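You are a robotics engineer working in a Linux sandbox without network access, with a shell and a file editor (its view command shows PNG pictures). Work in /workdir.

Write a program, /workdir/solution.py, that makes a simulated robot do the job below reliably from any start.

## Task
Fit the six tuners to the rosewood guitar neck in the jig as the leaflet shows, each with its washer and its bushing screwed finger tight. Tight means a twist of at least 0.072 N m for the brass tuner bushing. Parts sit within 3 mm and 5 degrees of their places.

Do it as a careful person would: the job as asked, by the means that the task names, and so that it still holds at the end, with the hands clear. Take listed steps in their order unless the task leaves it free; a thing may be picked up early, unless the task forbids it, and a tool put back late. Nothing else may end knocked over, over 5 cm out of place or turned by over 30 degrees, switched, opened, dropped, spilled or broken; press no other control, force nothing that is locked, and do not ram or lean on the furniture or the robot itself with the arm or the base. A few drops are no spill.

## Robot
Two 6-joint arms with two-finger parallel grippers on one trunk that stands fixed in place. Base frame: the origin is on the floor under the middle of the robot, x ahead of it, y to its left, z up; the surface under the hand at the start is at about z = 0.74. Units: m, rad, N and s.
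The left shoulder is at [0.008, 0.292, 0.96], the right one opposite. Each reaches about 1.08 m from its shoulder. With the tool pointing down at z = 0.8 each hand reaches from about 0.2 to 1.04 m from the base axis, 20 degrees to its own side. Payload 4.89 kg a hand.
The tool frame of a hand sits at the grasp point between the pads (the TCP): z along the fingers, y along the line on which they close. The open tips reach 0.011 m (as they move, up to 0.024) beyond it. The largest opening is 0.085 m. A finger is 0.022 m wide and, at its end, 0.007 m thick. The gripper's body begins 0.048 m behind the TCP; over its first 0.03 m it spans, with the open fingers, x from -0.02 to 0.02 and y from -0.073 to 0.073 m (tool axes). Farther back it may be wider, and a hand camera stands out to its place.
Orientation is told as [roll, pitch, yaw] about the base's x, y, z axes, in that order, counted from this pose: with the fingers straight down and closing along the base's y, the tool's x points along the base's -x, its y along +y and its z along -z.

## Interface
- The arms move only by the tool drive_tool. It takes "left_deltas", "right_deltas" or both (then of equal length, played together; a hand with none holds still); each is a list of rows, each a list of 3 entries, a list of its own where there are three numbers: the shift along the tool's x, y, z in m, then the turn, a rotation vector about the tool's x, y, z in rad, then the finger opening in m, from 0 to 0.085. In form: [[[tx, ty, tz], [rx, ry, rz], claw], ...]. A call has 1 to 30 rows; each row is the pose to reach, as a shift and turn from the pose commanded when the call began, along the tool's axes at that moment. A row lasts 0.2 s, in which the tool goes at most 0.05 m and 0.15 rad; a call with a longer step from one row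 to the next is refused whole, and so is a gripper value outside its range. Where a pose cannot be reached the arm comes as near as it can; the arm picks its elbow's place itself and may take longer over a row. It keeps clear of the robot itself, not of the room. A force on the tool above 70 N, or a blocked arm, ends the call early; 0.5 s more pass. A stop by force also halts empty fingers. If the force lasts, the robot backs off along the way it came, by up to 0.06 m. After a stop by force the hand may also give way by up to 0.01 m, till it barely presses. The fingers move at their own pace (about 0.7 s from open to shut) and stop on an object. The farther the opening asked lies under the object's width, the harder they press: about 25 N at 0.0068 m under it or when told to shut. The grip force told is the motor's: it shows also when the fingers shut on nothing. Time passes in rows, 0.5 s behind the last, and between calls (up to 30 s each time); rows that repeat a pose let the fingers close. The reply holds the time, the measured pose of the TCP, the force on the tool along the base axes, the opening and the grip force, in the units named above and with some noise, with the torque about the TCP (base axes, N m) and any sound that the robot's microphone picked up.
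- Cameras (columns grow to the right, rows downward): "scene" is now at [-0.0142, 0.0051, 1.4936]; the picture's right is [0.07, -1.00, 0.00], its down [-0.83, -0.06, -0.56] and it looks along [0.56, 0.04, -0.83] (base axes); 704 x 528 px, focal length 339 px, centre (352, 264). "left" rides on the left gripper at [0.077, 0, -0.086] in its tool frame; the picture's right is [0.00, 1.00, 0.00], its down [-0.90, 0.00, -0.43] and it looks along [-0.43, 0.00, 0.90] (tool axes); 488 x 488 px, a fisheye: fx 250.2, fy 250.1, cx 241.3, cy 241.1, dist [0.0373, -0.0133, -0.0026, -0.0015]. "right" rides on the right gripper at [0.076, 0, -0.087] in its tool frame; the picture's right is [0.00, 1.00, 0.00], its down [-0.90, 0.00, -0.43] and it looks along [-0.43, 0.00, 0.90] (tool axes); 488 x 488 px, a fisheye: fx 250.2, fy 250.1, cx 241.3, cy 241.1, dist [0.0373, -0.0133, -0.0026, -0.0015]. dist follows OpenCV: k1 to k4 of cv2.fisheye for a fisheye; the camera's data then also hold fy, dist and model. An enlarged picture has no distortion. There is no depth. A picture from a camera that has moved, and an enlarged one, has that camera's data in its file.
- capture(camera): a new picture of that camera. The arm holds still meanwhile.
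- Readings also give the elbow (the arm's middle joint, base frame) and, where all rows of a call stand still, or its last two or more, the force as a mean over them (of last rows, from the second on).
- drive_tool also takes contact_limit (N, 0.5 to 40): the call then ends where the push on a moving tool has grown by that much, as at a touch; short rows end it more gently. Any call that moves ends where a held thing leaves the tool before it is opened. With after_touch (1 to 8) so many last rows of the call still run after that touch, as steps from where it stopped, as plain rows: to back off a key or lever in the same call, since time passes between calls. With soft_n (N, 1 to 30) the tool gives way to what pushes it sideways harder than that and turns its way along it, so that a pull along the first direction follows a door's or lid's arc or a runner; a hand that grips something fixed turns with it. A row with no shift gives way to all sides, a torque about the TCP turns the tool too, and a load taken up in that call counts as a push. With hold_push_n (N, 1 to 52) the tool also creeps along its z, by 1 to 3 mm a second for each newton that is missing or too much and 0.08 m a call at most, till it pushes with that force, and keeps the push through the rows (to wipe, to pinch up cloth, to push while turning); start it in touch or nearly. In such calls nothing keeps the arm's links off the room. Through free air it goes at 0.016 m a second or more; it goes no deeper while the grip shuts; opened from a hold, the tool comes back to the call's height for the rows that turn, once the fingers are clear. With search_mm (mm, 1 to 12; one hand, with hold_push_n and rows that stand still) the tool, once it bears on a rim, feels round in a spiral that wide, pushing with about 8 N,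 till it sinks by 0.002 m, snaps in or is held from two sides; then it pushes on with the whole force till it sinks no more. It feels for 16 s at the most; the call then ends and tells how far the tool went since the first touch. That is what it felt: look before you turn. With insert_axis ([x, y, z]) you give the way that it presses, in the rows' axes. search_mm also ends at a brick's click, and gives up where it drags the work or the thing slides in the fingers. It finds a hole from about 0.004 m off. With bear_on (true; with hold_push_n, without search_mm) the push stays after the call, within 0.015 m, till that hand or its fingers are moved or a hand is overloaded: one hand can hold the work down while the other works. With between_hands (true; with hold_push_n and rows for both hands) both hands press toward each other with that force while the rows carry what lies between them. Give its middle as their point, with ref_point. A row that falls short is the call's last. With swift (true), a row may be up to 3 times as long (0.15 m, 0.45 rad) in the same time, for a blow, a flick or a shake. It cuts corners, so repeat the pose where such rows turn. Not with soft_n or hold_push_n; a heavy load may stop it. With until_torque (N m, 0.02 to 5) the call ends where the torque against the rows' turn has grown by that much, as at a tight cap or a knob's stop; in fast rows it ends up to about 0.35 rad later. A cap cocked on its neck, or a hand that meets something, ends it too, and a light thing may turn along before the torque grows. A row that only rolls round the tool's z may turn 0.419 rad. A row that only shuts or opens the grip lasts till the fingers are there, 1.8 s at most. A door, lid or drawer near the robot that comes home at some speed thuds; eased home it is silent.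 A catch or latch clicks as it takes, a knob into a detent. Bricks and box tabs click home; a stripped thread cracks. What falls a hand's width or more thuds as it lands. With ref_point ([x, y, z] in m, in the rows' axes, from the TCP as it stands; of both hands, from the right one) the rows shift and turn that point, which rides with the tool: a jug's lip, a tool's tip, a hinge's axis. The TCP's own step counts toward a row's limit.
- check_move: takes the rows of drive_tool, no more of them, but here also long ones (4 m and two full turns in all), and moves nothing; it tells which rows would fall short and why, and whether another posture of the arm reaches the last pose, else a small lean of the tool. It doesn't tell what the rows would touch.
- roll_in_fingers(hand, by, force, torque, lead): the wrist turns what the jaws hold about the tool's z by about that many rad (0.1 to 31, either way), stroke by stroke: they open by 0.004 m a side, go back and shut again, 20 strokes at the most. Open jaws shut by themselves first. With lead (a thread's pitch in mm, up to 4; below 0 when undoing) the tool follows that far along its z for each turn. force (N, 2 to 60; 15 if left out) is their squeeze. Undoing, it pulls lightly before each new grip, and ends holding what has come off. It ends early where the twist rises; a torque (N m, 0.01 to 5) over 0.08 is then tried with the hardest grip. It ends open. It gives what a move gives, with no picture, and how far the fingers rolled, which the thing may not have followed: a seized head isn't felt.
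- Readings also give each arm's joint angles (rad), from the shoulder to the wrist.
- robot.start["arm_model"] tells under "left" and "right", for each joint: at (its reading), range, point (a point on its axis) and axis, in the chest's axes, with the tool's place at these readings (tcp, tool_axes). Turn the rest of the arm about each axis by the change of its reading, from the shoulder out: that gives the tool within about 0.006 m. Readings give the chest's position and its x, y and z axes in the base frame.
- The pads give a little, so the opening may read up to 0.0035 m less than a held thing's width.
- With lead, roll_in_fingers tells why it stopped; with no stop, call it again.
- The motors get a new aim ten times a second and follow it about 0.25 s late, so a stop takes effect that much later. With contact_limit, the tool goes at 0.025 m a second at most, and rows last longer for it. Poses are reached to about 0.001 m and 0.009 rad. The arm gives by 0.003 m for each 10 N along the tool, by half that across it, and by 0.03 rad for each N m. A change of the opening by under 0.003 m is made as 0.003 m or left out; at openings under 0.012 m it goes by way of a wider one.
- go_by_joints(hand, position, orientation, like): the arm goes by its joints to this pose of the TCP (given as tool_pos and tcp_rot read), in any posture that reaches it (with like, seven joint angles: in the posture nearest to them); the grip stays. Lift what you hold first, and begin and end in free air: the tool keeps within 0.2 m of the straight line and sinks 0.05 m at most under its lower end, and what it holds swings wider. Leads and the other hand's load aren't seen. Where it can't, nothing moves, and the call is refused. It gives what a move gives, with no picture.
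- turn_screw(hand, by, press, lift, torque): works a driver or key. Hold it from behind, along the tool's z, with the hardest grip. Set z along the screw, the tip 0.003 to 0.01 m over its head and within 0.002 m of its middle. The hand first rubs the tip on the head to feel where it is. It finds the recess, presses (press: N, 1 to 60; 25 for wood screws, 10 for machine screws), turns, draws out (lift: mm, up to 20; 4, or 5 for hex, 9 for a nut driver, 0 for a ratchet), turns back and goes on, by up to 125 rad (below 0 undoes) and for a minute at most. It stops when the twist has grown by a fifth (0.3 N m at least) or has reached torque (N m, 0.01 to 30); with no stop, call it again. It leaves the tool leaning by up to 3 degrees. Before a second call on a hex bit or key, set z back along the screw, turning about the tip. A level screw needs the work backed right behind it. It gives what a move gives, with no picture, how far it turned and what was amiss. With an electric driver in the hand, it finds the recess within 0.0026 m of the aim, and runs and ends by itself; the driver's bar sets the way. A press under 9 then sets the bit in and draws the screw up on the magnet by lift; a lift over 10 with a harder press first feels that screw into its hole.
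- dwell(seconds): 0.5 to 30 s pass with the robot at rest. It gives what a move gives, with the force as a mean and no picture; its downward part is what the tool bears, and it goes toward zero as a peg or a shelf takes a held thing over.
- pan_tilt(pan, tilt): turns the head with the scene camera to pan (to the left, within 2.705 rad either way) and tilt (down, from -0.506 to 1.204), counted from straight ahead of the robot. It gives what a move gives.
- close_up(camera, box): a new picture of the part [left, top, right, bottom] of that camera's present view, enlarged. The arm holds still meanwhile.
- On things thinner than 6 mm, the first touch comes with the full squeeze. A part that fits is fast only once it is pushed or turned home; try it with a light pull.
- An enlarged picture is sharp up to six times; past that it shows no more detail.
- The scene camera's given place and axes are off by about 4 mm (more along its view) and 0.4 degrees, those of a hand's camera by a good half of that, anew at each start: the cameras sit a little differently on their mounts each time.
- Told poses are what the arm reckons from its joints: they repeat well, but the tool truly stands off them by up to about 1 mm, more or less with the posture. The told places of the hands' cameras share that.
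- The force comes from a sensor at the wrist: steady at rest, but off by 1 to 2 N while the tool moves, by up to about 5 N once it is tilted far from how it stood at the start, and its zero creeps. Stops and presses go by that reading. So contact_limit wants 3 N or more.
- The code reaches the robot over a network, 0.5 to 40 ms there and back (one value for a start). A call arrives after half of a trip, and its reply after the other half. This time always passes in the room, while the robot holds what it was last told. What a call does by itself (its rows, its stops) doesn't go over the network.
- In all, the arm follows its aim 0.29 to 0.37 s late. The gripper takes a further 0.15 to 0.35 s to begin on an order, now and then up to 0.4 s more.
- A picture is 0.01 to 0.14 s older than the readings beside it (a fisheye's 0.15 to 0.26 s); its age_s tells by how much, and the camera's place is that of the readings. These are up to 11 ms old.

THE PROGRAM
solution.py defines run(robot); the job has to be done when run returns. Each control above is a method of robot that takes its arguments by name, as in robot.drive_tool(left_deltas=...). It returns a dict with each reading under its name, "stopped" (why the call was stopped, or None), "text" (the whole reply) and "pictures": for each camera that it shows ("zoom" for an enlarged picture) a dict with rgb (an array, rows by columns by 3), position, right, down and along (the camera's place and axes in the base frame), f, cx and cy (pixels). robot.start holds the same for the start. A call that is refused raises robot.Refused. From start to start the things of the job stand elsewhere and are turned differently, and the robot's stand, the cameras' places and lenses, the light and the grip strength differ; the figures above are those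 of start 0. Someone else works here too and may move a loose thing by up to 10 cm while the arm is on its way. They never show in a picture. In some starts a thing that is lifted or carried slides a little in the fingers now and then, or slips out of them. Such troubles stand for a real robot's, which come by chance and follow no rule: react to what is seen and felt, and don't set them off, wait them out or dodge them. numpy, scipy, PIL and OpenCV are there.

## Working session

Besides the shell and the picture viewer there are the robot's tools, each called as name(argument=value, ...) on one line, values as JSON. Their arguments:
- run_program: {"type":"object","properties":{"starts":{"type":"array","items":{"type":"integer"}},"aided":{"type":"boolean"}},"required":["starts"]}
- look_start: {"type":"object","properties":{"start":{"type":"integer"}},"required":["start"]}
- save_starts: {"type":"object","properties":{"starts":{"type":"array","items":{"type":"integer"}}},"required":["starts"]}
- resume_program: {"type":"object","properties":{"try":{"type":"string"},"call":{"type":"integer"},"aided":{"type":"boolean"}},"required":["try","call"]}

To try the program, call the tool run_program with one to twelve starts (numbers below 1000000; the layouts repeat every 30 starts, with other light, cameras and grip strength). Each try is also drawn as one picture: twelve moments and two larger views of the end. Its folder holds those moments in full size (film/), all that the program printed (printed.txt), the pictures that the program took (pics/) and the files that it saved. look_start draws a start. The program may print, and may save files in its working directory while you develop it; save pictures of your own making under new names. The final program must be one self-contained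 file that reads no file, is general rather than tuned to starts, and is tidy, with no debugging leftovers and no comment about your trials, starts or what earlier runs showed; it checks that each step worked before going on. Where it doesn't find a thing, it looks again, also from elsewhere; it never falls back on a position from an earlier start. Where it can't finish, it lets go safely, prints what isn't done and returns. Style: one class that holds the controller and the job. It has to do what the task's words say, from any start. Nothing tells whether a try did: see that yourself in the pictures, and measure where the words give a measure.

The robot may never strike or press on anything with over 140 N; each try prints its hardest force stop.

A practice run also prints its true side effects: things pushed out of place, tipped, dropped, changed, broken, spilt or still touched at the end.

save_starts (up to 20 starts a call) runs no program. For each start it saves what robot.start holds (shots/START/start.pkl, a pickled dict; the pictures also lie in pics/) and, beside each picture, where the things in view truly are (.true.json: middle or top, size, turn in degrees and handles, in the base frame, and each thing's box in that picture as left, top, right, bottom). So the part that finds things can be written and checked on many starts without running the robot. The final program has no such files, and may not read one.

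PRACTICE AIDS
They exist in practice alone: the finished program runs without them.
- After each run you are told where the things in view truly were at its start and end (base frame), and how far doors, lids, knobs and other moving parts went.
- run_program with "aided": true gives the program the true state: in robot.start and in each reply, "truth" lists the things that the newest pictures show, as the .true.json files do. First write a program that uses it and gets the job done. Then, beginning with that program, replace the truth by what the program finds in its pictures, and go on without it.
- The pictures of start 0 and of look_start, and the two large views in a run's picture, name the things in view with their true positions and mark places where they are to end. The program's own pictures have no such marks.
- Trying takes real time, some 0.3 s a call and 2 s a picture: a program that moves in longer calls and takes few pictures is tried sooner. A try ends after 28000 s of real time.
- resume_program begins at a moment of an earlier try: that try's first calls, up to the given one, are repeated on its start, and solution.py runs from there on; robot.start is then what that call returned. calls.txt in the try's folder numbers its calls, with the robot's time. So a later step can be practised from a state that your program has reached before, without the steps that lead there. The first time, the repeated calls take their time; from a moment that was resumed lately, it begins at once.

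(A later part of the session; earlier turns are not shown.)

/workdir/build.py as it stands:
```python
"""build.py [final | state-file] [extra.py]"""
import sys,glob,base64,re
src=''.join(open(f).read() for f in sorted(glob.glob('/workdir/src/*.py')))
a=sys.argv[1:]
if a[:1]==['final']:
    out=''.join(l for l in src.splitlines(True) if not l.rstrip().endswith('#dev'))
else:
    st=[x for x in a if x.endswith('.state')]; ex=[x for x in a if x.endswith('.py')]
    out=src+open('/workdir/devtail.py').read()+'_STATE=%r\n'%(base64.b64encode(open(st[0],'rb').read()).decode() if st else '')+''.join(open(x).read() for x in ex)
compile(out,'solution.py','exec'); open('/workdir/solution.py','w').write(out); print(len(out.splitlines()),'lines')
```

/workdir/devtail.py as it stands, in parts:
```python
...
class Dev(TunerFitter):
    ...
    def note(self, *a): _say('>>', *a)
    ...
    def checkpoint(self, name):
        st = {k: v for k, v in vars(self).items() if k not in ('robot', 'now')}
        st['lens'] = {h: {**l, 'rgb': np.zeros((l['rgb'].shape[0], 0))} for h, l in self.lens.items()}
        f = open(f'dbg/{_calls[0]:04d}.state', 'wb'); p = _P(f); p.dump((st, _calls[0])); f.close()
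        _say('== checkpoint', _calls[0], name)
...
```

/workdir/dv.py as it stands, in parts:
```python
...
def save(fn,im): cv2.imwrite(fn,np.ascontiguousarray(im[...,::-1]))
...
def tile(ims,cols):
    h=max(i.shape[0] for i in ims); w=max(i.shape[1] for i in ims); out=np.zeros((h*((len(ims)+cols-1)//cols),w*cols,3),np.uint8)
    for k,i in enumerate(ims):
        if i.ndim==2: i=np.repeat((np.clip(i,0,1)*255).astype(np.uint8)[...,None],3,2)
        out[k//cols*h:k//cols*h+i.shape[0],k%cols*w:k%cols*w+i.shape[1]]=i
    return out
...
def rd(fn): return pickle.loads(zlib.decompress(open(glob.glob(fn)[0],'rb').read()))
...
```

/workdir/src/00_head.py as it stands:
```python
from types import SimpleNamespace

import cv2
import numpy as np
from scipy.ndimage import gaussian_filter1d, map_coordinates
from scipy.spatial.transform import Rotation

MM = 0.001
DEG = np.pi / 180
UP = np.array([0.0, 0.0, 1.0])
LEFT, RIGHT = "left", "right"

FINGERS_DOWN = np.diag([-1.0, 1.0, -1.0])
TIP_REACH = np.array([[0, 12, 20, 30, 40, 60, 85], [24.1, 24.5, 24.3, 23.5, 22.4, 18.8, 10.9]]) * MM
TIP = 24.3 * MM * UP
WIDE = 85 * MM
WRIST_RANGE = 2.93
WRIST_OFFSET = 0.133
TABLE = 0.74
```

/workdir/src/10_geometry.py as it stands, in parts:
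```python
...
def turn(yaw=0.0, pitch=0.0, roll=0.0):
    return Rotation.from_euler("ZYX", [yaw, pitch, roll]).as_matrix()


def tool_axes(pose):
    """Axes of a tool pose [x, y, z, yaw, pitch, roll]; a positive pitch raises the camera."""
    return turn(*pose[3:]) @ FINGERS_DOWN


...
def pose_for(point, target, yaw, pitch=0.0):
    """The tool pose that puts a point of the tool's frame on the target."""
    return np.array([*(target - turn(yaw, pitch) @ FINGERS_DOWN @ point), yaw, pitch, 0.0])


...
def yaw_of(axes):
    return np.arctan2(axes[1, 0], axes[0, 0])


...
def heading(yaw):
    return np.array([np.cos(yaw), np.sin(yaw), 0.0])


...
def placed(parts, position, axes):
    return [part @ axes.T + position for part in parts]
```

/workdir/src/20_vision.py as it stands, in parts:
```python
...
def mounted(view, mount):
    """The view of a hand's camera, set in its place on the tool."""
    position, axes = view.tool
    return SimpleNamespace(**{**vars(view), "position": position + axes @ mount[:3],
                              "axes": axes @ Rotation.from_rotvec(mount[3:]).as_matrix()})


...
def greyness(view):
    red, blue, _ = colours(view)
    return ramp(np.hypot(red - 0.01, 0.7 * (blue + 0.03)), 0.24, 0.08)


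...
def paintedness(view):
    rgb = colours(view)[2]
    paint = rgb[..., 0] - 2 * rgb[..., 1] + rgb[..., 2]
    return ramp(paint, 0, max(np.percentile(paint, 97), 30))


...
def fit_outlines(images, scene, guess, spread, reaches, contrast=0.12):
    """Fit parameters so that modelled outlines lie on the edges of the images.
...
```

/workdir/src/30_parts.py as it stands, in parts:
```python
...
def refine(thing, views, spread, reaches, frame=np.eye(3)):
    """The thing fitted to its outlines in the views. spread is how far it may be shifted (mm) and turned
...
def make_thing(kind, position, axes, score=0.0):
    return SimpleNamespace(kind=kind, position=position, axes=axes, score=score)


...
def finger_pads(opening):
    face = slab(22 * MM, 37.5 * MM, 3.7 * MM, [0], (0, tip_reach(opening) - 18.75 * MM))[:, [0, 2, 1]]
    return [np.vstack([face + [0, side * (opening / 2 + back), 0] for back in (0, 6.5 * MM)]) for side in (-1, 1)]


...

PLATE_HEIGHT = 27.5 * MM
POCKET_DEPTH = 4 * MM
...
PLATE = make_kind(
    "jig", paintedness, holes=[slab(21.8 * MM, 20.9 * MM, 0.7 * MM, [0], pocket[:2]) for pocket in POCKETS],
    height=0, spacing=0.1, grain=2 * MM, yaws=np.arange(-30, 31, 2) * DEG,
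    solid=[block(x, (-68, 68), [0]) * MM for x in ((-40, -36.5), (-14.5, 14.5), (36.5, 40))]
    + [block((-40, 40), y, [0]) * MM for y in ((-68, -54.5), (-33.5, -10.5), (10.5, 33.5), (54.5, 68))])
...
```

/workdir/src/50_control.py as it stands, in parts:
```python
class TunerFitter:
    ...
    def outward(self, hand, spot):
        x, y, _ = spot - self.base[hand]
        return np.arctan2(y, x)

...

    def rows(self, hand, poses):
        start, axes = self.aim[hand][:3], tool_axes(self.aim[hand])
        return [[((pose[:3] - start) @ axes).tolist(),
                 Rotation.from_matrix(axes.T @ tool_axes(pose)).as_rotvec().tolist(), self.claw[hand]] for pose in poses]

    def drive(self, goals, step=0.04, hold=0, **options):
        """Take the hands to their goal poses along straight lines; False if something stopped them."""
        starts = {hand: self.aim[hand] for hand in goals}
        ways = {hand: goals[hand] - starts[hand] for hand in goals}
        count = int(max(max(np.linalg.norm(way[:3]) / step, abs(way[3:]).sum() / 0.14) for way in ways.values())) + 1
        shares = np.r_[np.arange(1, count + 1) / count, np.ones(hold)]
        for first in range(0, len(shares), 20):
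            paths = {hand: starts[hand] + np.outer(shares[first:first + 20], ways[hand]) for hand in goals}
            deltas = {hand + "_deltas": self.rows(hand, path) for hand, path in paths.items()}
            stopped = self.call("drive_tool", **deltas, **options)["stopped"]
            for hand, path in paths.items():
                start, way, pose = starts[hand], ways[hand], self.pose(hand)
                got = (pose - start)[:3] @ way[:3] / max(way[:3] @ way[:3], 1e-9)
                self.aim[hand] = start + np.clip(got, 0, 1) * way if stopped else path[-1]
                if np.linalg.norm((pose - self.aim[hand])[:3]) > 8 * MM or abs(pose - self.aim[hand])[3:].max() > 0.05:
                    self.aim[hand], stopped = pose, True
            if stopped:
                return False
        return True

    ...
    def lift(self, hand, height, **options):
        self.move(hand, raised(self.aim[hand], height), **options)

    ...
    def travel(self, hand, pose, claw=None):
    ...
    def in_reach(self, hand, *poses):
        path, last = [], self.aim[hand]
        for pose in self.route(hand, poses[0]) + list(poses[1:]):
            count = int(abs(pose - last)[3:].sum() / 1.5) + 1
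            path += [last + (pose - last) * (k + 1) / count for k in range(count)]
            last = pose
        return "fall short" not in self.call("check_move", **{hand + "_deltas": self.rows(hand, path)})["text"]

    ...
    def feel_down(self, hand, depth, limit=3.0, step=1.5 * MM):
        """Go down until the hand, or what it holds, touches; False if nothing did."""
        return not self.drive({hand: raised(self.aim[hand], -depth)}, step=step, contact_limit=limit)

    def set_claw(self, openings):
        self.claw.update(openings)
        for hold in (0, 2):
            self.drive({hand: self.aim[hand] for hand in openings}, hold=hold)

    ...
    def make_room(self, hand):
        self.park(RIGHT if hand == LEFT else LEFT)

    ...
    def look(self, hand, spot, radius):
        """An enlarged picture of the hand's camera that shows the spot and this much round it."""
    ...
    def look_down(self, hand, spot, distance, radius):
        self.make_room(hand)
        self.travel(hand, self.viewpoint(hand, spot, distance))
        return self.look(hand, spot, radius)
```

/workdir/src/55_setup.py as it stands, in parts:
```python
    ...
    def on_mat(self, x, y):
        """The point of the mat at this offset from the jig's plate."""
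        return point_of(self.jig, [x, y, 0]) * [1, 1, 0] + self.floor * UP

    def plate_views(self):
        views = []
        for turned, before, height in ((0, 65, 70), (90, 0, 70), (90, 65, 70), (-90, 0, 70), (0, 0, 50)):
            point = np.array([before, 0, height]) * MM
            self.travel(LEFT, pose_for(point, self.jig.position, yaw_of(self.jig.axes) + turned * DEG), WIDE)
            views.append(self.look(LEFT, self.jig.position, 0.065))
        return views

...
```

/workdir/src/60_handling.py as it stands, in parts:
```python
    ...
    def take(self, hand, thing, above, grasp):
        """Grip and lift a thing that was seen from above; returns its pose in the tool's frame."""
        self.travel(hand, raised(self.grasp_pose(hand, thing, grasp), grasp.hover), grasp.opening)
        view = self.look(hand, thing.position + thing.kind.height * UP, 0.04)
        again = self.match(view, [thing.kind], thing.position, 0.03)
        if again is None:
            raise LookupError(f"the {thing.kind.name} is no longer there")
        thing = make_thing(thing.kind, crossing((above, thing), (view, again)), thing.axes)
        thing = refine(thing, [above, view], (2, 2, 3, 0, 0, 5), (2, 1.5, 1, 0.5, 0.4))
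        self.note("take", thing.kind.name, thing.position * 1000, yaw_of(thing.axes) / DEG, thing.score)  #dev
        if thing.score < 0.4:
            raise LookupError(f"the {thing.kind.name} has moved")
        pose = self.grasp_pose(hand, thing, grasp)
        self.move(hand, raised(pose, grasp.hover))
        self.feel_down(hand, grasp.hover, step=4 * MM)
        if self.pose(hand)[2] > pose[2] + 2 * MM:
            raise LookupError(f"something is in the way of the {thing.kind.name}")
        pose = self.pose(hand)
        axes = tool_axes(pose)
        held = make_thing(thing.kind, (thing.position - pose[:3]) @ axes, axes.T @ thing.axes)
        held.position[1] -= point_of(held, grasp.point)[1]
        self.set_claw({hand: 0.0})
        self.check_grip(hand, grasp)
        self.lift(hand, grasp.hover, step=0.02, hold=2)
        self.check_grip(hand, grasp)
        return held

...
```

```bash
cd /workdir && grep -E '^>>|fit ' runs/010_start0/trace.txt | cut -c1-220; echo; grep -E '^>>|fit ' runs/010_start1/trace.txt | grep -v seen | cut -c1-200; grep -B22 Traceback runs/010_start1/trace.txt | cut -c1-300
```

```text
   fit 0006_1 [  0.28  -0.65   0.28   0.     0.   -29.96] [1.]
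   fit 0034_2 [-5.14 -1.06  0.89  5.87 -3.8   5.97  2.63 -4.48 -0.8  -6.88  0.02] [0.98 0.99 1.   1.   1.   1.   1.  ]
>> jig [ 0.4869  0.1529  0.777  -0.0019]
>> touch 0.7776 [0.0, -0.2, 0.8]
>> touch 0.7492 [0.6, -0.7, 0.7]
   fit 0054_3 [ 0.39  1.18  3.16  1.05  1.37 -1.55  0.    0.    0.    0.    0.35] [1.   0.95]
>> seen [('treble tuner', [0.356, 0.346, 0.749], np.float64(0.82)), ('treble tuner', [0.336, 0.398, 0.749], np.float64(0.82)), ('treble tuner', [0.336, 0.242, 0.749], np.float64(0.81)), ('bass tuner', [0.402, 0.261, 0.74
   fit 0059_4 [  0.34  -0.14   0.    -0.    -0.   -16.2 ] [0.99]
   fit 0063_5 [ 0.08 -0.11  0.06  0.    0.   -0.81] [0.97 0.98]
>> take bass tuner [402.6202 260.7959 749.5475] 111.02549369658084 0.9682539682539683
   fit 0072_6 [ -0.45   0.35   0.93  -2.66 -17.4   -8.82] [0.98]
>> depth [ 0.2743 -0.2374 -3.7632]
   fit 0082_7 [  0.18  -0.8   -0.    -0.     0.   -26.95] [0.76]
>> seated [ 0.1781 -0.8035 -4.    ] -1.5442264539057355 0.7647058823529411
   fit 0084_8 [ -0.28   0.19   0.     0.     0.   -23.02] [0.98]
   fit 0088_9 [-0.19  0.16  0.11 -0.   -0.    0.98] [0.76 0.95]
>> take bass tuner [401.7499 360.4011 747.5846] -89.26275102696565 0.7622950819672131
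   fit 0097_10 [ -0.19   0.32  -0.28  -0.35 -21.76 -10.64] [0.99]
>> depth [ 0.502   0.0897 -4.0148]
   fit 0107_11 [  0.22  -0.38  -0.    -0.     0.   -19.96] [0.76]
>> seated [ 0.2165 -0.3755 -4.    ] -1.1437446771260724 0.7628205128205128
>> seen [('treble tuner', [0.357, 0.347, 0.749], np.float64(0.83)), ('treble tuner', [0.337, 0.398, 0.749], np.float64(0.82)), ('treble tuner', [0.336, 0.243, 0.749], np.float64(0.81))]
>> seen [('treble tuner', [0.357, 0.347, 0.749], np.float64(0.83)), ('treble tuner', [0.337, 0.398, 0.749], np.float64(0.82)), ('treble tuner', [0.336, 0.243, 0.749], np.float64(0.81)), ('bass tuner', [0.605, 0.348, 0.74
   fit 0113_12 [-0.9   0.3   0.   -0.    0.   44.45] [0.98]

   fit 0006_1 [ 0.75  0.56 -3.83 -0.    0.    0.72] [1.]
   fit 0034_2 [ 3.21 -1.36 -2.6   2.24  1.16  1.3  -3.61  0.75  4.09 -0.98  0.06] [0.91 0.97 0.89 0.97 0.9  1.   0.86]
>> jig [ 0.3871  0.1533  0.7778 -0.0003]
>> touch 0.7775 [0.3, -0.1, 2.1]
>> touch 0.7491 [-0.4, -0.7, 0.6]
   fit 0054_3 [-0.92 -4.26  0.46  3.61 -1.91 -2.29  0.    0.    0.    0.    0.43] [1. 1.]
   fit 0059_4 [-0.45 -0.52  0.   -0.   -0.   22.93] [0.83]
   fit 0063_5 [-0.   -0.09  0.08  0.   -0.    8.67] [0.68 0.98]
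>> take bass tuner [349.7276 287.7209 750.3395] 121.8106145279814 0.6825396825396826
   fit 0072_6 [ 0.57  0.17  0.07  0.83 -6.97  4.99] [0.86]
>> depth [-0.2051  0.0084 -2.9807]
   fit 0081_7 [-0.02 -0.71  0.    0.    0.   -4.02] [0.71]
>> seated [-0.0157 -0.7055 -4.    ] -0.23004538573462938 0.7124183006535948
   fit 0083_8 [ 0.19 -0.71  0.    0.   -0.   41.64] [0.69]
   fit 0087_9 [ 0.7   0.18 -1.24  0.    0.   -1.74] [0.55 0.81]
>> take bass tuner [409.0685 320.8035 749.0199] -157.71384160145612 0.5528455284552846
   fit 0096_10 [ -0.82  -0.15  -0.15   0.16 -18.17   6.25] [0.84]
>> depth [ 0.1135  0.0788 -4.2042]
   fit 0108_11 [ -0.19  -0.04   0.    -0.     0.   -25.73] [0.7]
>> seated [-0.1924 -0.0376 -4.    ] -1.4742795593722267 0.6993464052287581
   fit 0110_12 [ 0.1   0.8   0.   -0.    0.   32.81] [0.86]
   fit 0114_13 [-0.04  0.01 -0.1  -0.    0.    0.1 ] [0.74 0.82]
>> take bass tuner [291.2364 265.1464 750.1565] 1.8854874182973775 0.736
   fit 0123_14 [  0.11   0.14   0.26  -0.64 -16.22  -8.37] [0.98]
>> depth [-0.188  -0.1606 -3.7533]
   fit 0131_15 [ 0.18 -0.64  0.   -0.    0.   -9.55] [0.71]
>> seated [ 0.183  -0.6354 -4.    ] -0.5474095443307391 0.7096774193548387
   fit 0134_16 [ 0.6   0.29  0.    0.    0.   69.6 ] [0.98]
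   fit 0142_17 [-0.29 -0.43  0.49  0.    0.    0.98] [0.98 0.77]
>> take treble tuner [262.454  337.7242 750.0686] -19.956583894848908 0.7746478873239436
   fit 0157_18 [ 0.26  0.34  0.    0.    0.   54.94] [0.83]
   fit 0164_19 [-0.16  0.41 -0.76  0.   -0.   -0.19] [0.91 0.89]
>> take treble tuner [387.1241 282.6179 751.1892] -20.862789404479077 0.8896103896103896
   fit 0179_20 [ -0.63  -0.18   0.     0.     0.   -65.43] [0.87]
   fit 0186_21 [-0.16 -0.55  1.79 -0.   -0.    7.11] [0.88 0.87]
>> take treble tuner [407.4319 335.0845 751.4904] -11.341926407744475 0.8689655172413793
   fit 0201_22 [ 0.07  0.33  0.    0.    0.   42.13] [0.82]
   fit 0208_23 [-0.    0.27 -0.09 -0.    0.   18.5 ] [0.87 0.95]
>> take treble tuner [387.106  282.4533 751.7262] -20.525881687131832 0.8731343283582089
   fit 0223_24 [ 0.37  0.87  0.    0.    0.   42.33] [0.87]
   fit 0230_25 [-0.03  0.51  0.21 -0.   -0.    8.  ] [0.89 0.88]
>> take treble tuner [407.4416 335.204  751.2708] -13.116527476479408 0.8843537414965986
   fit 0245_26 [ 0.12  0.2   0.    0.    0.   15.48] [0.83]
   fit 0250_27 [ 0.23  0.3   0.07 -0.    0.    1.6 ] [0.76 0.8 ]
>> take treble tuner [387.3483 282.3801 749.603 ] -23.021032112073467 0.7593984962406015
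   fit 0259_28 [ -0.17  -0.11  -0.1    0.11 -23.95  12.2 ] [0.98]
>> depth [ 0.2508 -0.3272 -3.7667]
   fit 0272_29 [ 0.17 -0.54 -0.   -0.   -0.   11.74] [0.66]
>> seated [ 0.171  -0.5416 -4.    ] 0.672884505496052 0.6643835616438356
   fit 0275_30 [-0.31  0.82  0.    0.    0.   44.13] [0.96]
   fit 0283_31 [-0.2  -0.04 -0.28  0.    0.   -3.41] [0.96 0.87]
>> take treble tuner [244.6628 392.1191 749.986 ] 2.333180039449619 0.8686131386861314
   fit 0298_32 [ -0.4   -0.37   0.    -0.     0.   -50.89] [0.81]
   fit 0305_33 [  0.    -0.56  -1.49  -0.    -0.   -20.45] [0.92 0.97]
>> take treble tuner [386.9832 282.9645 752.1389] -12.08792157643404 0.9185185185185185
   fit 0320_34 [ -0.52  -0.5    0.     0.     0.   -39.49] [0.82]
   fit 0327_35 [ 0.08 -0.23 -3.26  0.   -0.    5.9 ] [0.99 0.92]
>> take treble tuner [399.7648 336.6711 752.0891] -1.9242101583434543 0.916083916083916
   fit 0342_36 [ 0.11  0.49  0.    0.    0.   69.28] [0.85]
   fit 0349_37 [-0.17 -0.12  1.06 -0.    0.    1.62] [0.91 0.94]
>> take treble tuner [387.1171 282.6865 751.3211] -11.937595560555087 0.9104477611940298
337 425.5 drive_tool  l [ 396.6  277.   797.1 -391.   349.     2. ] w20.2 g0.0 F[-0.8, -0.5, 2.2] M[0.01, -0.22, -0.07] | 
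338 426.8 drive_tool  l [ 396.6  277.   797.1 -391.   349.     2. ] w20.2 g0.1 F[-0.9, -0.4, 2.2] M[0.0, -0.23, -0.07] | 
339 427.9 drive_tool  l [ 396.3  276.9  826.9 -391.   348.     2. ] w20.2 g0.1 F[-0.7, 0.0, 1.1] M[-0.05, -0.17, -0.03] | 
== checkpoint 339 ('tuner', 4)
340 428.7 drive_tool  l [ 396.2  276.9  860.2 -391.   348.     4. ] w20.2 g0.1 F[-0.9, -0.3, 0.8] M[0.01, -0.16, -0.04] | 
341 430.4 drive_tool  l [ 446.3  258.9  860.7 -393.   136.    -3. ] w20.2 g0.0 F[0.0, -0.2, 0.9] M[0.0, -0.06, -0.01] | 
342 430.4 close_up {'camera': 'left'}
   fit 0342_36 [ 0.11  0.49  0.    0.    0.   69.28] [0.85]
343 430.4 check_move  | left hand would fall short: row 3, 4, 5 (row 3: joint 6 at its end (1 is at the shoulder); short by 0.002 m and 0.262 rad; another posture of the arm reaches the last pose)
344 430.4 check_move  | every row is in reach
345 432.6 drive_tool  l [ 446.5  259.1  980.3 -393.   136.    -3. ] w20.2 g0.0 F[-0.7, 0.0, 1.1] M[-0.03, -0.14, -0.04] | 
346 432.6 close_up {'camera': 'left'}
347 434.2 drive_tool  l [ 395.8  276.3  860.3 -400.   350.    -2. ] w20.2 g0.1 F[-0.7, -0.3, 1.9] M[-0.01, -0.21, -0.05] | 
348 435.6 drive_tool  l [ 395.8  276.3  825.5 -400.   350.    -2. ] w20.2 g0.2 F[-0.9, 0.1, 1.7] M[-0.07, -0.24, -0.05] | 
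349 435.6 close_up {'camera': 'left'}
   fit 0349_37 [-0.17 -0.12  1.06 -0.    0.    1.62] [0.91 0.94]
>> take treble tuner [387.1171 282.6865 751.3211] -11.937595560555087 0.9104477611940298
350 436.6 drive_tool  l [ 395.9  276.1  826.3 -391.   351.    -2. ] w20.2 g0.1 F[-1.0, -0.3, 1.4] M[0.0, -0.22, -0.07] | 
351 438.9 drive_tool {'contact_limit': 3.0} l [ 396.1  276.   796.1 -391.   351.    -2. ] w20.2 g0.0 F[-0.8, 0.4, 2.3] M[-0.14, -0.25, -0.02] | 
352 440.3 drive_tool  l [ 396.1  276.   796.  -391.   351.    -2. ] w5.8 g39.4 F[-0.6, 0.4, 2.5] M[-0.13, -0.25, -0.02] | 
353 441.6 drive_tool  l [ 396.1  276.   796.  -391.   351.    -2. ] w5.8 g39.3 F[-0.9, 0.6, 2.5] M[-0.15, -0.28, -0.01] | 
354 442.9 drive_tool  l [ 396.   276.2  826.5 -391.   351.    -2. ] w0.0 g34.2 F[-1.4, 0.4, 1.5] M[-0.12, -0.3, -0.03] | stopped in row 4 (left hand): the held thing left the tool; the commanded pose is now the measured one
Traceback (most recent call last):
```

```bash
cd /workdir && cat > dm.py <<'E'
"""dm.py run start cols scale calls... : montage of debug fits/views"""
from dv import *
run,s,cols,sc=int(sys.argv[1]),sys.argv[2],int(sys.argv[3]),float(sys.argv[4]); ims=[]
d=sorted(glob.glob(f'runs/{run:03d}_start{s}/dbg')+glob.glob(f'runs/{run:03d}_start{s}_*/dbg'))[0]
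for c in sys.argv[5:]:
    if c.endswith('v'): got=[rd(f'{d}/{int(c[:-1]):04d}.view').rgb]
    else:
        fs=sorted(glob.glob(f'{d}/{int(c):04d}_*.jpg'),key=lambda f:int(f.split('_')[-1][:-4]))
        if fs: im=cv2.imread(fs[-1])[...,::-1]; got=[im[:,k:k+488] for k in range(0,im.shape[1],488)]
        else: got=[rd(f'{d}/{int(c):04d}.view').rgb]
    for g in got:
        g=cv2.resize(np.ascontiguousarray(g),None,fx=sc,fy=sc,interpolation=cv2.INTER_AREA); cv2.putText(g,c,(4,14),0,.5,(255,255,0),1); ims.append(g)
save('v/a.png',tile(ims,cols))
E
python3 dm.py 10 0 4 0.8 88 97 107 56 113 117 54; cp v/a.png v/b.png; python3 dm.py 10 1 4 0.8 87 259 272
```

```text
Traceback (most recent call last):
  File "/workdir/dm.py", line 10, in <module>
    else: got=[rd(f'{d}/{int(c):04d}.view').rgb]
               ~~^^^^^^^^^^^^^^^^^^^^^^^^^^
  File "/workdir/dv.py", line 20, in rd
    def rd(fn): return pickle.loads(zlib.decompress(open(glob.glob(fn)[0],'rb').read()))
                                                         ~~~~~~~~~~~~~^^^
IndexError: list index out of range
```

View /workdir/v/b.png

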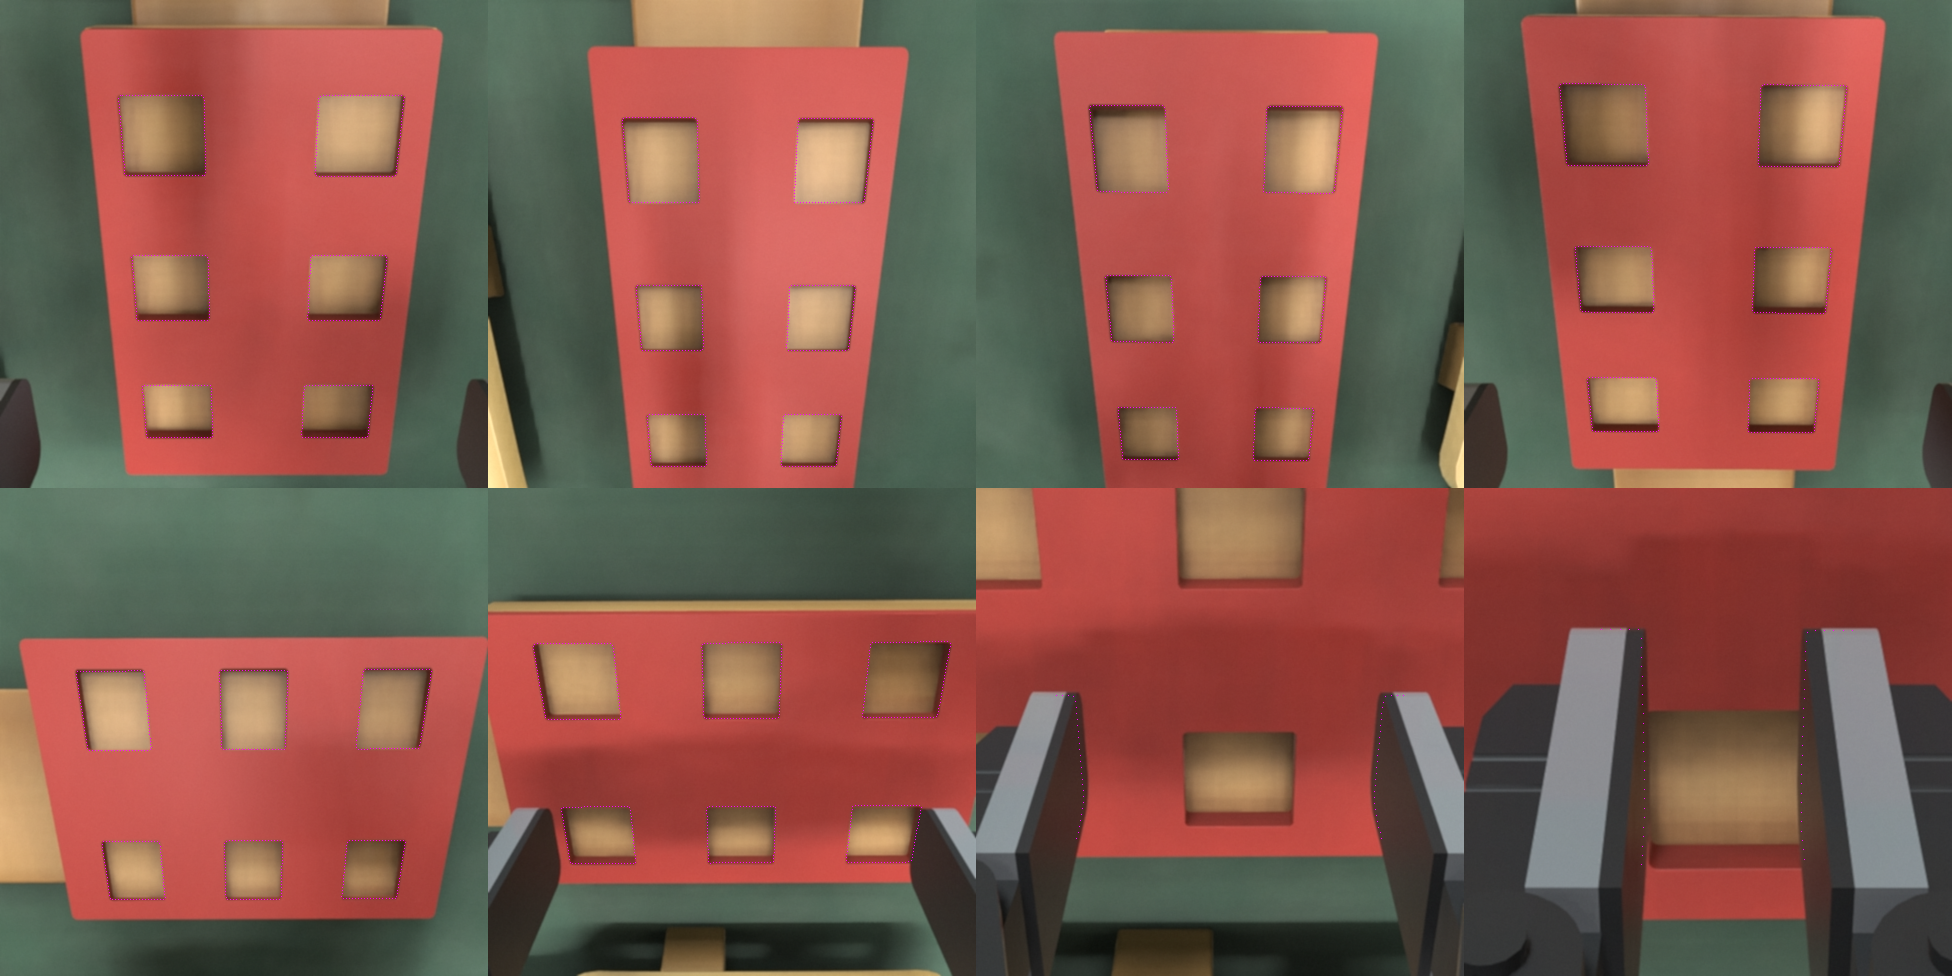

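```bash
cd /workdir && python3 dm.py 10 0 4 0.75 88 97 107 57 113 117 63
```

```text
(no output)
```

View /workdir/v/a.png

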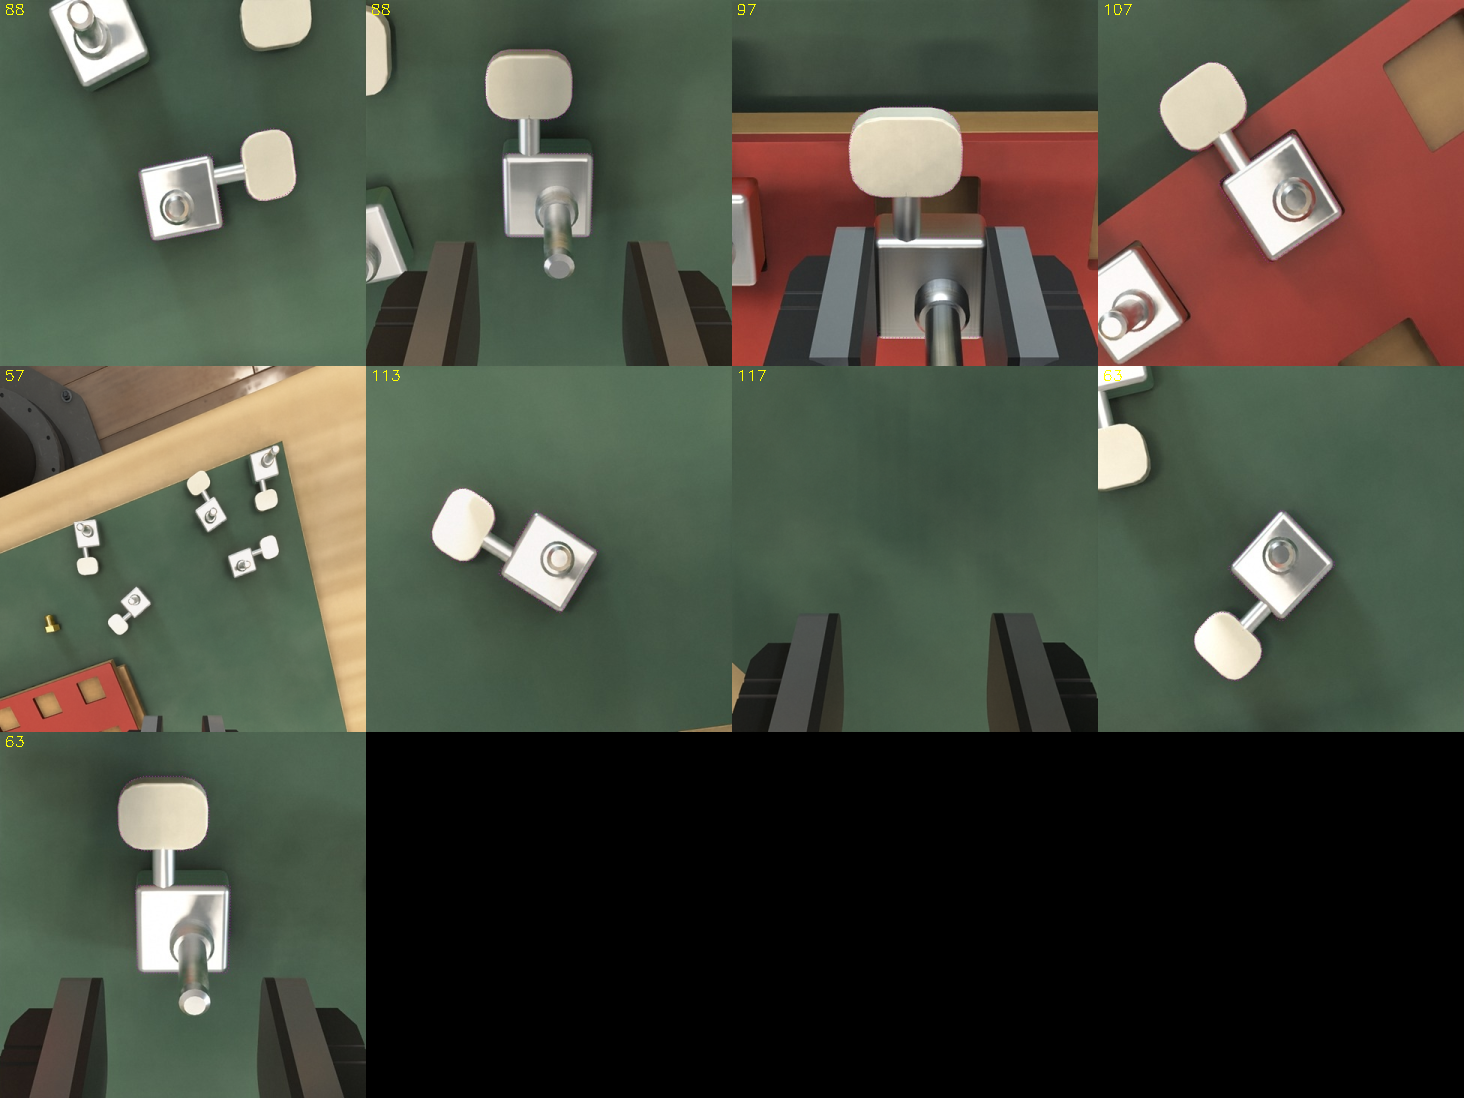

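```bash
cd /workdir && grep -A1 "contact_limit" runs/010_start0/trace.txt | sed -n '7,12p' | cut -c1-200; python3 - <<'E'
s=open('src/50_control.py').read()
a=s.index('    def rows('); b=s.index('    def drive(')
s=s[:a]+'''    def rows(self, hand, poses):
        start, axes = self.aim[hand][:3], tool_axes(self.aim[hand])
        rows, last = [], np.zeros(3)
        for pose in poses:
            short = Rotation.from_matrix(axes.T @ tool_axes(pose)).as_rotvec()
            long = short * (1 - 2 * np.pi / max(np.linalg.norm(short), 1e-9))
            last = long if np.linalg.norm(long - last) < np.linalg.norm(short - last) - 1 else short
            rows.append([((pose[:3] - start) @ axes).tolist(), last.tolist(), self.claw[hand]])
        return rows

'''+s[b:]
s=s.replace("count = int(abs(pose - last)[3:].sum() / 1.5) + 1","count = int(abs(pose - last)[3:].sum() / 0.7) + 1")
open('src/50_control.py','w').write(s)
s=open('src/55_setup.py').read()
s=s[:s.index('    def plate_views')]+'''    def calibrate_left(self):
        """Fit the left camera's place on its hand, and the jig's place, to views from several sides.
        A light touch on the plate tells its height."""
        views = []
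        for turned, before, height in ((-90, 65, 70), (-90, 0, 70), (90, 65, 70), (90, 0, 70), (0, 65, 60), (0, 0, 50)):
            point = np.array([before, 0, height]) * MM
            self.travel(LEFT, pose_for(point, self.jig.position, yaw_of(self.jig.axes) + turned * DEG), WIDE)
            views.append(self.look(LEFT, self.jig.position, 0.065))
        self.set_claw({LEFT: 12 * MM})
        if not self.feel_down(LEFT, 0.045, step=MM):
            raise RuntimeError("the jig's plate is not where it was seen")
        level = self.pose(LEFT)[2] - TIP[2]
        self.lift(LEFT, 0.03)

        def scene(x):
            return [(mounted(view, x[:6]), placed(PLATE.holes, [*x[6:8], level], turn(x[8])), view.hand) for view in views]

        guess = [*self.mount[LEFT], *self.jig.position[:2], yaw_of(self.jig.axes)]
        x, shares = fit_outlines([-paintedness(view) for view in views], scene, guess,
                                 MOUNT_SPREAD + [6 * MM, 6 * MM, DEG], MOUNT_REACHES)
        if np.median(shares) < 0.6:
            raise RuntimeError("the left camera's views of the jig do not agree")
        self.mount[LEFT] = x[:6]
        self.jig = make_thing(PLATE, np.array([*x[6:8], level]), turn(x[8]))
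        self.floor = level - PLATE_HEIGHT
        self.note("jig", self.jig.position * 1000, x[8])  #dev

    def calibrate_right(self):
        """Fit the right camera's place on its hand to views of the fingers over the mat."""
        spot = self.on_mat(-0.12, -0.3) + 0.08 * UP
        self.make_room(RIGHT)
        self.travel(RIGHT, pose_for(TIP, spot, self.outward(RIGHT, spot), 20 * DEG))
        views = []
        for opening in (45 * MM, 14 * MM):
            self.set_claw({RIGHT: opening})
            views.append(self.look(RIGHT, spot + 5 * MM * UP, opening / 2 + 14 * MM))

        def scene(x):
            return [(mounted(view, x[:6]), placed(finger_pads(view.opening + x[6]), *view.tool), view.hand[2:])
                    for view in views]

        x, shares = fit_outlines([greyness(view) for view in views], scene, [*self.mount[RIGHT], 0],
                                 MOUNT_SPREAD + [0.3 * MM], MOUNT_REACHES)
        if np.mean(shares) < 0.5:
            raise RuntimeError("the right camera does not show the fingers clearly")
        self.mount[RIGHT] = x[:6]
'''
open('src/55_setup.py','w').write(s)
s=open('src/00_head.py').read()
s+='''MOUNT_SPREAD = [3 * MM] * 3 + [0.3 * DEG] * 3
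MOUNT_REACHES = np.array([7, 5, 4, 3, 2, 1, 0.6, 0.4, 0.4]) * MM
'''
open('src/00_head.py','w').write(s)
s=open('src/30_parts.py').read()
s=s.replace("27.5 * MM","28.4 * MM")
open('src/30_parts.py','w').write(s)
s=open('src/60_handling.py').read()
s=s.replace('''        self.note("take", thing''','''        self.note("level", (thing.position[2] - self.floor) * 1000)  #dev
        if abs(thing.position[2] - self.floor) < 3.5 * MM:
            thing.position[2] = self.floor
            thing = refine(thing, [above, view], (1, 1, 0, 0, 0, 2), (1, 0.5))
        self.note("take", thing''')
open('src/60_handling.py','w').write(s)
E
cat > src/85_job.py <<'E'

    # ------------------------------------------------------------ the job

    def insist(self, step, *place):
        """Repeat a step until it tells that it is done."""
        if (step.__name__, place) in self.done: return  #dev
        for _ in range(8):
            self.checkpoint((step.__name__, place))  #dev
            try:
                if step(*place) is not False:
                    self.done.append((step.__name__, place))  #dev
                    return
            except (LookupError, RuntimeError) as trouble:
                self.note("TROUBLE", trouble)  #dev
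                self.recover()
        raise RuntimeError("gave up")

    def recover(self):
        for hand in (LEFT, RIGHT):
            if self.claw[hand] == 0:
                self.set_claw({hand: 30 * MM})

    def work(self):
        self.insist(self.find_jig)
        self.insist(self.calibrate_left)
        self.insist(self.calibrate_right)
        for place in range(6):
            self.insist(self.fit_tuner, place)
        self.checkpoint("end")  #dev
E
cat > x.py <<'E'
def _MAIN(j):
    j.work()
    j.look_down(LEFT,j.jig.position+.03*UP,0.21,0.075)
    j.look_down(LEFT,j.on_mat(.127,0)+.034*UP,0.21,0.09)
    j.look_down(LEFT,j.on_mat(.127,-.12)+.034*UP,0.21,0.07)
    j.look_down(RIGHT,j.on_mat(.127,-.47)+.034*UP,0.21,0.08)
    j.look_down(RIGHT,j.on_mat(0,-.50)+.034*UP,0.21,0.06)
    for yaw,p in((1.57,j.on_mat(0,-.50)),(0,j.on_mat(0,-.50)),(1.57,j.on_mat(.127,-.52)),(0,j.on_mat(.1,-.45))):
        j.travel(RIGHT,pose_for(TIP,p+.07*UP+.02*heading(yaw)*-1,yaw,-.3),WIDE); j.look(RIGHT,p+.034*UP,0.06)
E
python3 build.py x.py
```

```text
65 93.3 drive_tool {'contact_limit': 3.0} l [ 403.2  261.1  779.2 1937.    -1.    -4. ] w26.3 g0.1 F[-0.1, -0.6, 1.0] M[0.08, 0.0, 0.03] | 
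66 94.6 drive_tool  l [ 403.2  261.1  779.2 1937.    -1.    -4. ] w19.9 g24.8 F[-0.2, -0.6, 1.0] M[0.07, -0.03, 0.02] | 
--
76 109.4 drive_tool {'contact_limit': 3.0} l [462.  108.8 803.8  -9.   24.  -16. ] w19.9 g24.8 F[0.2, 0.0, 0.7] M[0.02, 0.01, 0.02] | stopped in row 6 (left hand): TOUCH
>> depth [ 0.2743 -0.2374 -3.7632]
--
902 lines
```

run_program(starts=[0])

```text
start 0: the program ran to its end; ended at 321 s after 234 calls; force stops 0; side effects: none; picture: runs/011_start0/film.png
truly, at the start (base frame, m): rosewood guitar neck middle [0.614, -0.071, 0.783], turned -90.0 degrees; bass side tuner middle [0.599, 0.339, 0.768], turned -39.0 degrees; tuner washer middle [0.394, -0.05, 0.758], turned -90.0 degrees; bass side tuner middle [0.4, 0.371, 0.768], turned -179.0 degrees; tuner washer middle [0.394, -0.094, 0.758], turned -90.0 degrees; bass side tuner middle [0.408, 0.252, 0.768], turned 21.0 degrees; tuner washer middle [0.394, -0.138, 0.758], turned -90.0 degrees; treble side tuner middle [0.346, 0.239, 0.768], turned -103.0 degrees; tuner washer middle [0.394, -0.182, 0.758], turned -90.0 degrees; treble side tuner middle [0.346, 0.345, 0.768], turned 105.0 degrees; tuner washer middle [0.394, -0.226, 0.758], turned -90.0 degrees; treble side tuner middle [0.347, 0.396, 0.768], turned -92.0 degrees; tuner washer middle [0.394, -0.27, 0.758], turned -90.0 degrees; brass tuner bushing middle [0.394, 0.18, 0.755], turned 171.0 degrees; brass tuner bushing middle [0.421, -0.08, 0.755], turned 1.0 degrees; brass tuner bushing middle [0.372, 0.068, 0.755], turned -153.0 degrees
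truly, at the end (base frame, m): rosewood guitar neck middle [0.614, -0.071, 0.783], turned -90.0 degrees; bass side tuner middle [0.45, 0.196, 0.792], turned -91.0 degrees; tuner washer middle [0.394, -0.05, 0.758], turned -90.0 degrees; bass side tuner middle [0.451, 0.151, 0.792], turned -90.0 degrees; tuner washer middle [0.394, -0.094, 0.758], turned -90.0 degrees; bass side tuner middle [0.451, 0.107, 0.792], turned -91.0 degrees; tuner washer middle [0.394, -0.138, 0.758], turned -90.0 degrees; treble side tuner middle [0.524, 0.151, 0.792], turned -89.0 degrees; tuner washer middle [0.394, -0.182, 0.758], turned -90.0 degrees; treble side tuner middle [0.523, 0.108, 0.792], turned -89.0 degrees; tuner washer middle [0.394, -0.226, 0.758], turned -90.0 degrees; treble side tuner middle [0.524, 0.196, 0.792], turned -90.0 degrees; tuner washer middle [0.394, -0.27, 0.758], turned -90.0 degrees; brass tuner bushing middle [0.394, 0.18, 0.755], turned 171.0 degrees; brass tuner bushing middle [0.421, -0.08, 0.755], turned 1.0 degrees; brass tuner bushing middle [0.372, 0.068, 0.755], turned -153.0 degrees
```

```bash
cd /workdir && grep -E '^>>|^==' runs/011_start0/trace.txt | grep -v seen | cut -c1-150 | tail -32; python3 dm.py 11 0 3 1 $(ls runs/011_start0/dbg/*.view | tail -9 | xargs -n1 basename | sed 's/.view/v/')
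```

```text
== checkpoint 35 ('calibrate_right', ())
== checkpoint 44 ('fit_tuner', (0,))
>> level -0.2775899979233776
>> take bass tuner [402.5598 261.1178 749.2   ] 110.56065816218575 0.8253968253968254
>> depth [ 0.3116  0.0004 -4.4399]
>> seated [-0.0361 -0.6856 -4.    ] -1.7940667715416891 0.7741935483870968
== checkpoint 71 ('fit_tuner', (1,))
>> level 0.11550493795631223
>> take bass tuner [402.0337 360.8138 749.2   ] -89.74377594014585 0.808
>> depth [ 0.6139  0.0528 -2.3227]
>> seated [ 0.1939 -0.755  -4.    ] -0.8033839128900501 0.7692307692307693
== checkpoint 99 ('fit_tuner', (2,))
>> level -0.016871067029078368
>> take bass tuner [604.4506 348.3206 749.2   ] 50.29370691283131 0.7419354838709677
>> depth [-0.0207  0.162  -4.5772]
>> seated [-0.2124 -0.6007 -4.    ] -1.1850257566161224 0.7735849056603774
== checkpoint 127 ('fit_tuner', (3,))
>> level -0.9289329259154488
>> take treble tuner [356.9022 346.5128 749.2   ] 14.614142934074689 0.6
>> depth [-0.0585 -0.3762 -4.3283]
>> seated [-0.1766 -0.4653 -4.    ] 1.42855265147916 0.7651006711409396
== checkpoint 158 ('fit_tuner', (4,))
>> level 0.6461771770516211
>> take treble tuner [336.0845 242.9238 749.2   ] 166.60583306067005 0.7723577235772358
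>> depth [ 0.2361 -0.2855 -4.3439]
>> seated [ 0.2977 -0.4863 -4.    ] 1.4619679595104003 0.7581699346405228
== checkpoint 184 ('fit_tuner', (5,))
>> level 0.05256928646435455
>> take treble tuner [336.2324 398.0141 749.2   ] 177.62814016424338 0.8461538461538461
>> depth [ 0.2639 -0.1624 -4.0606]
>> seated [ 0.4699 -0.4525 -4.    ] 0.700829438044848 0.7727272727272727
== checkpoint 208 end
```

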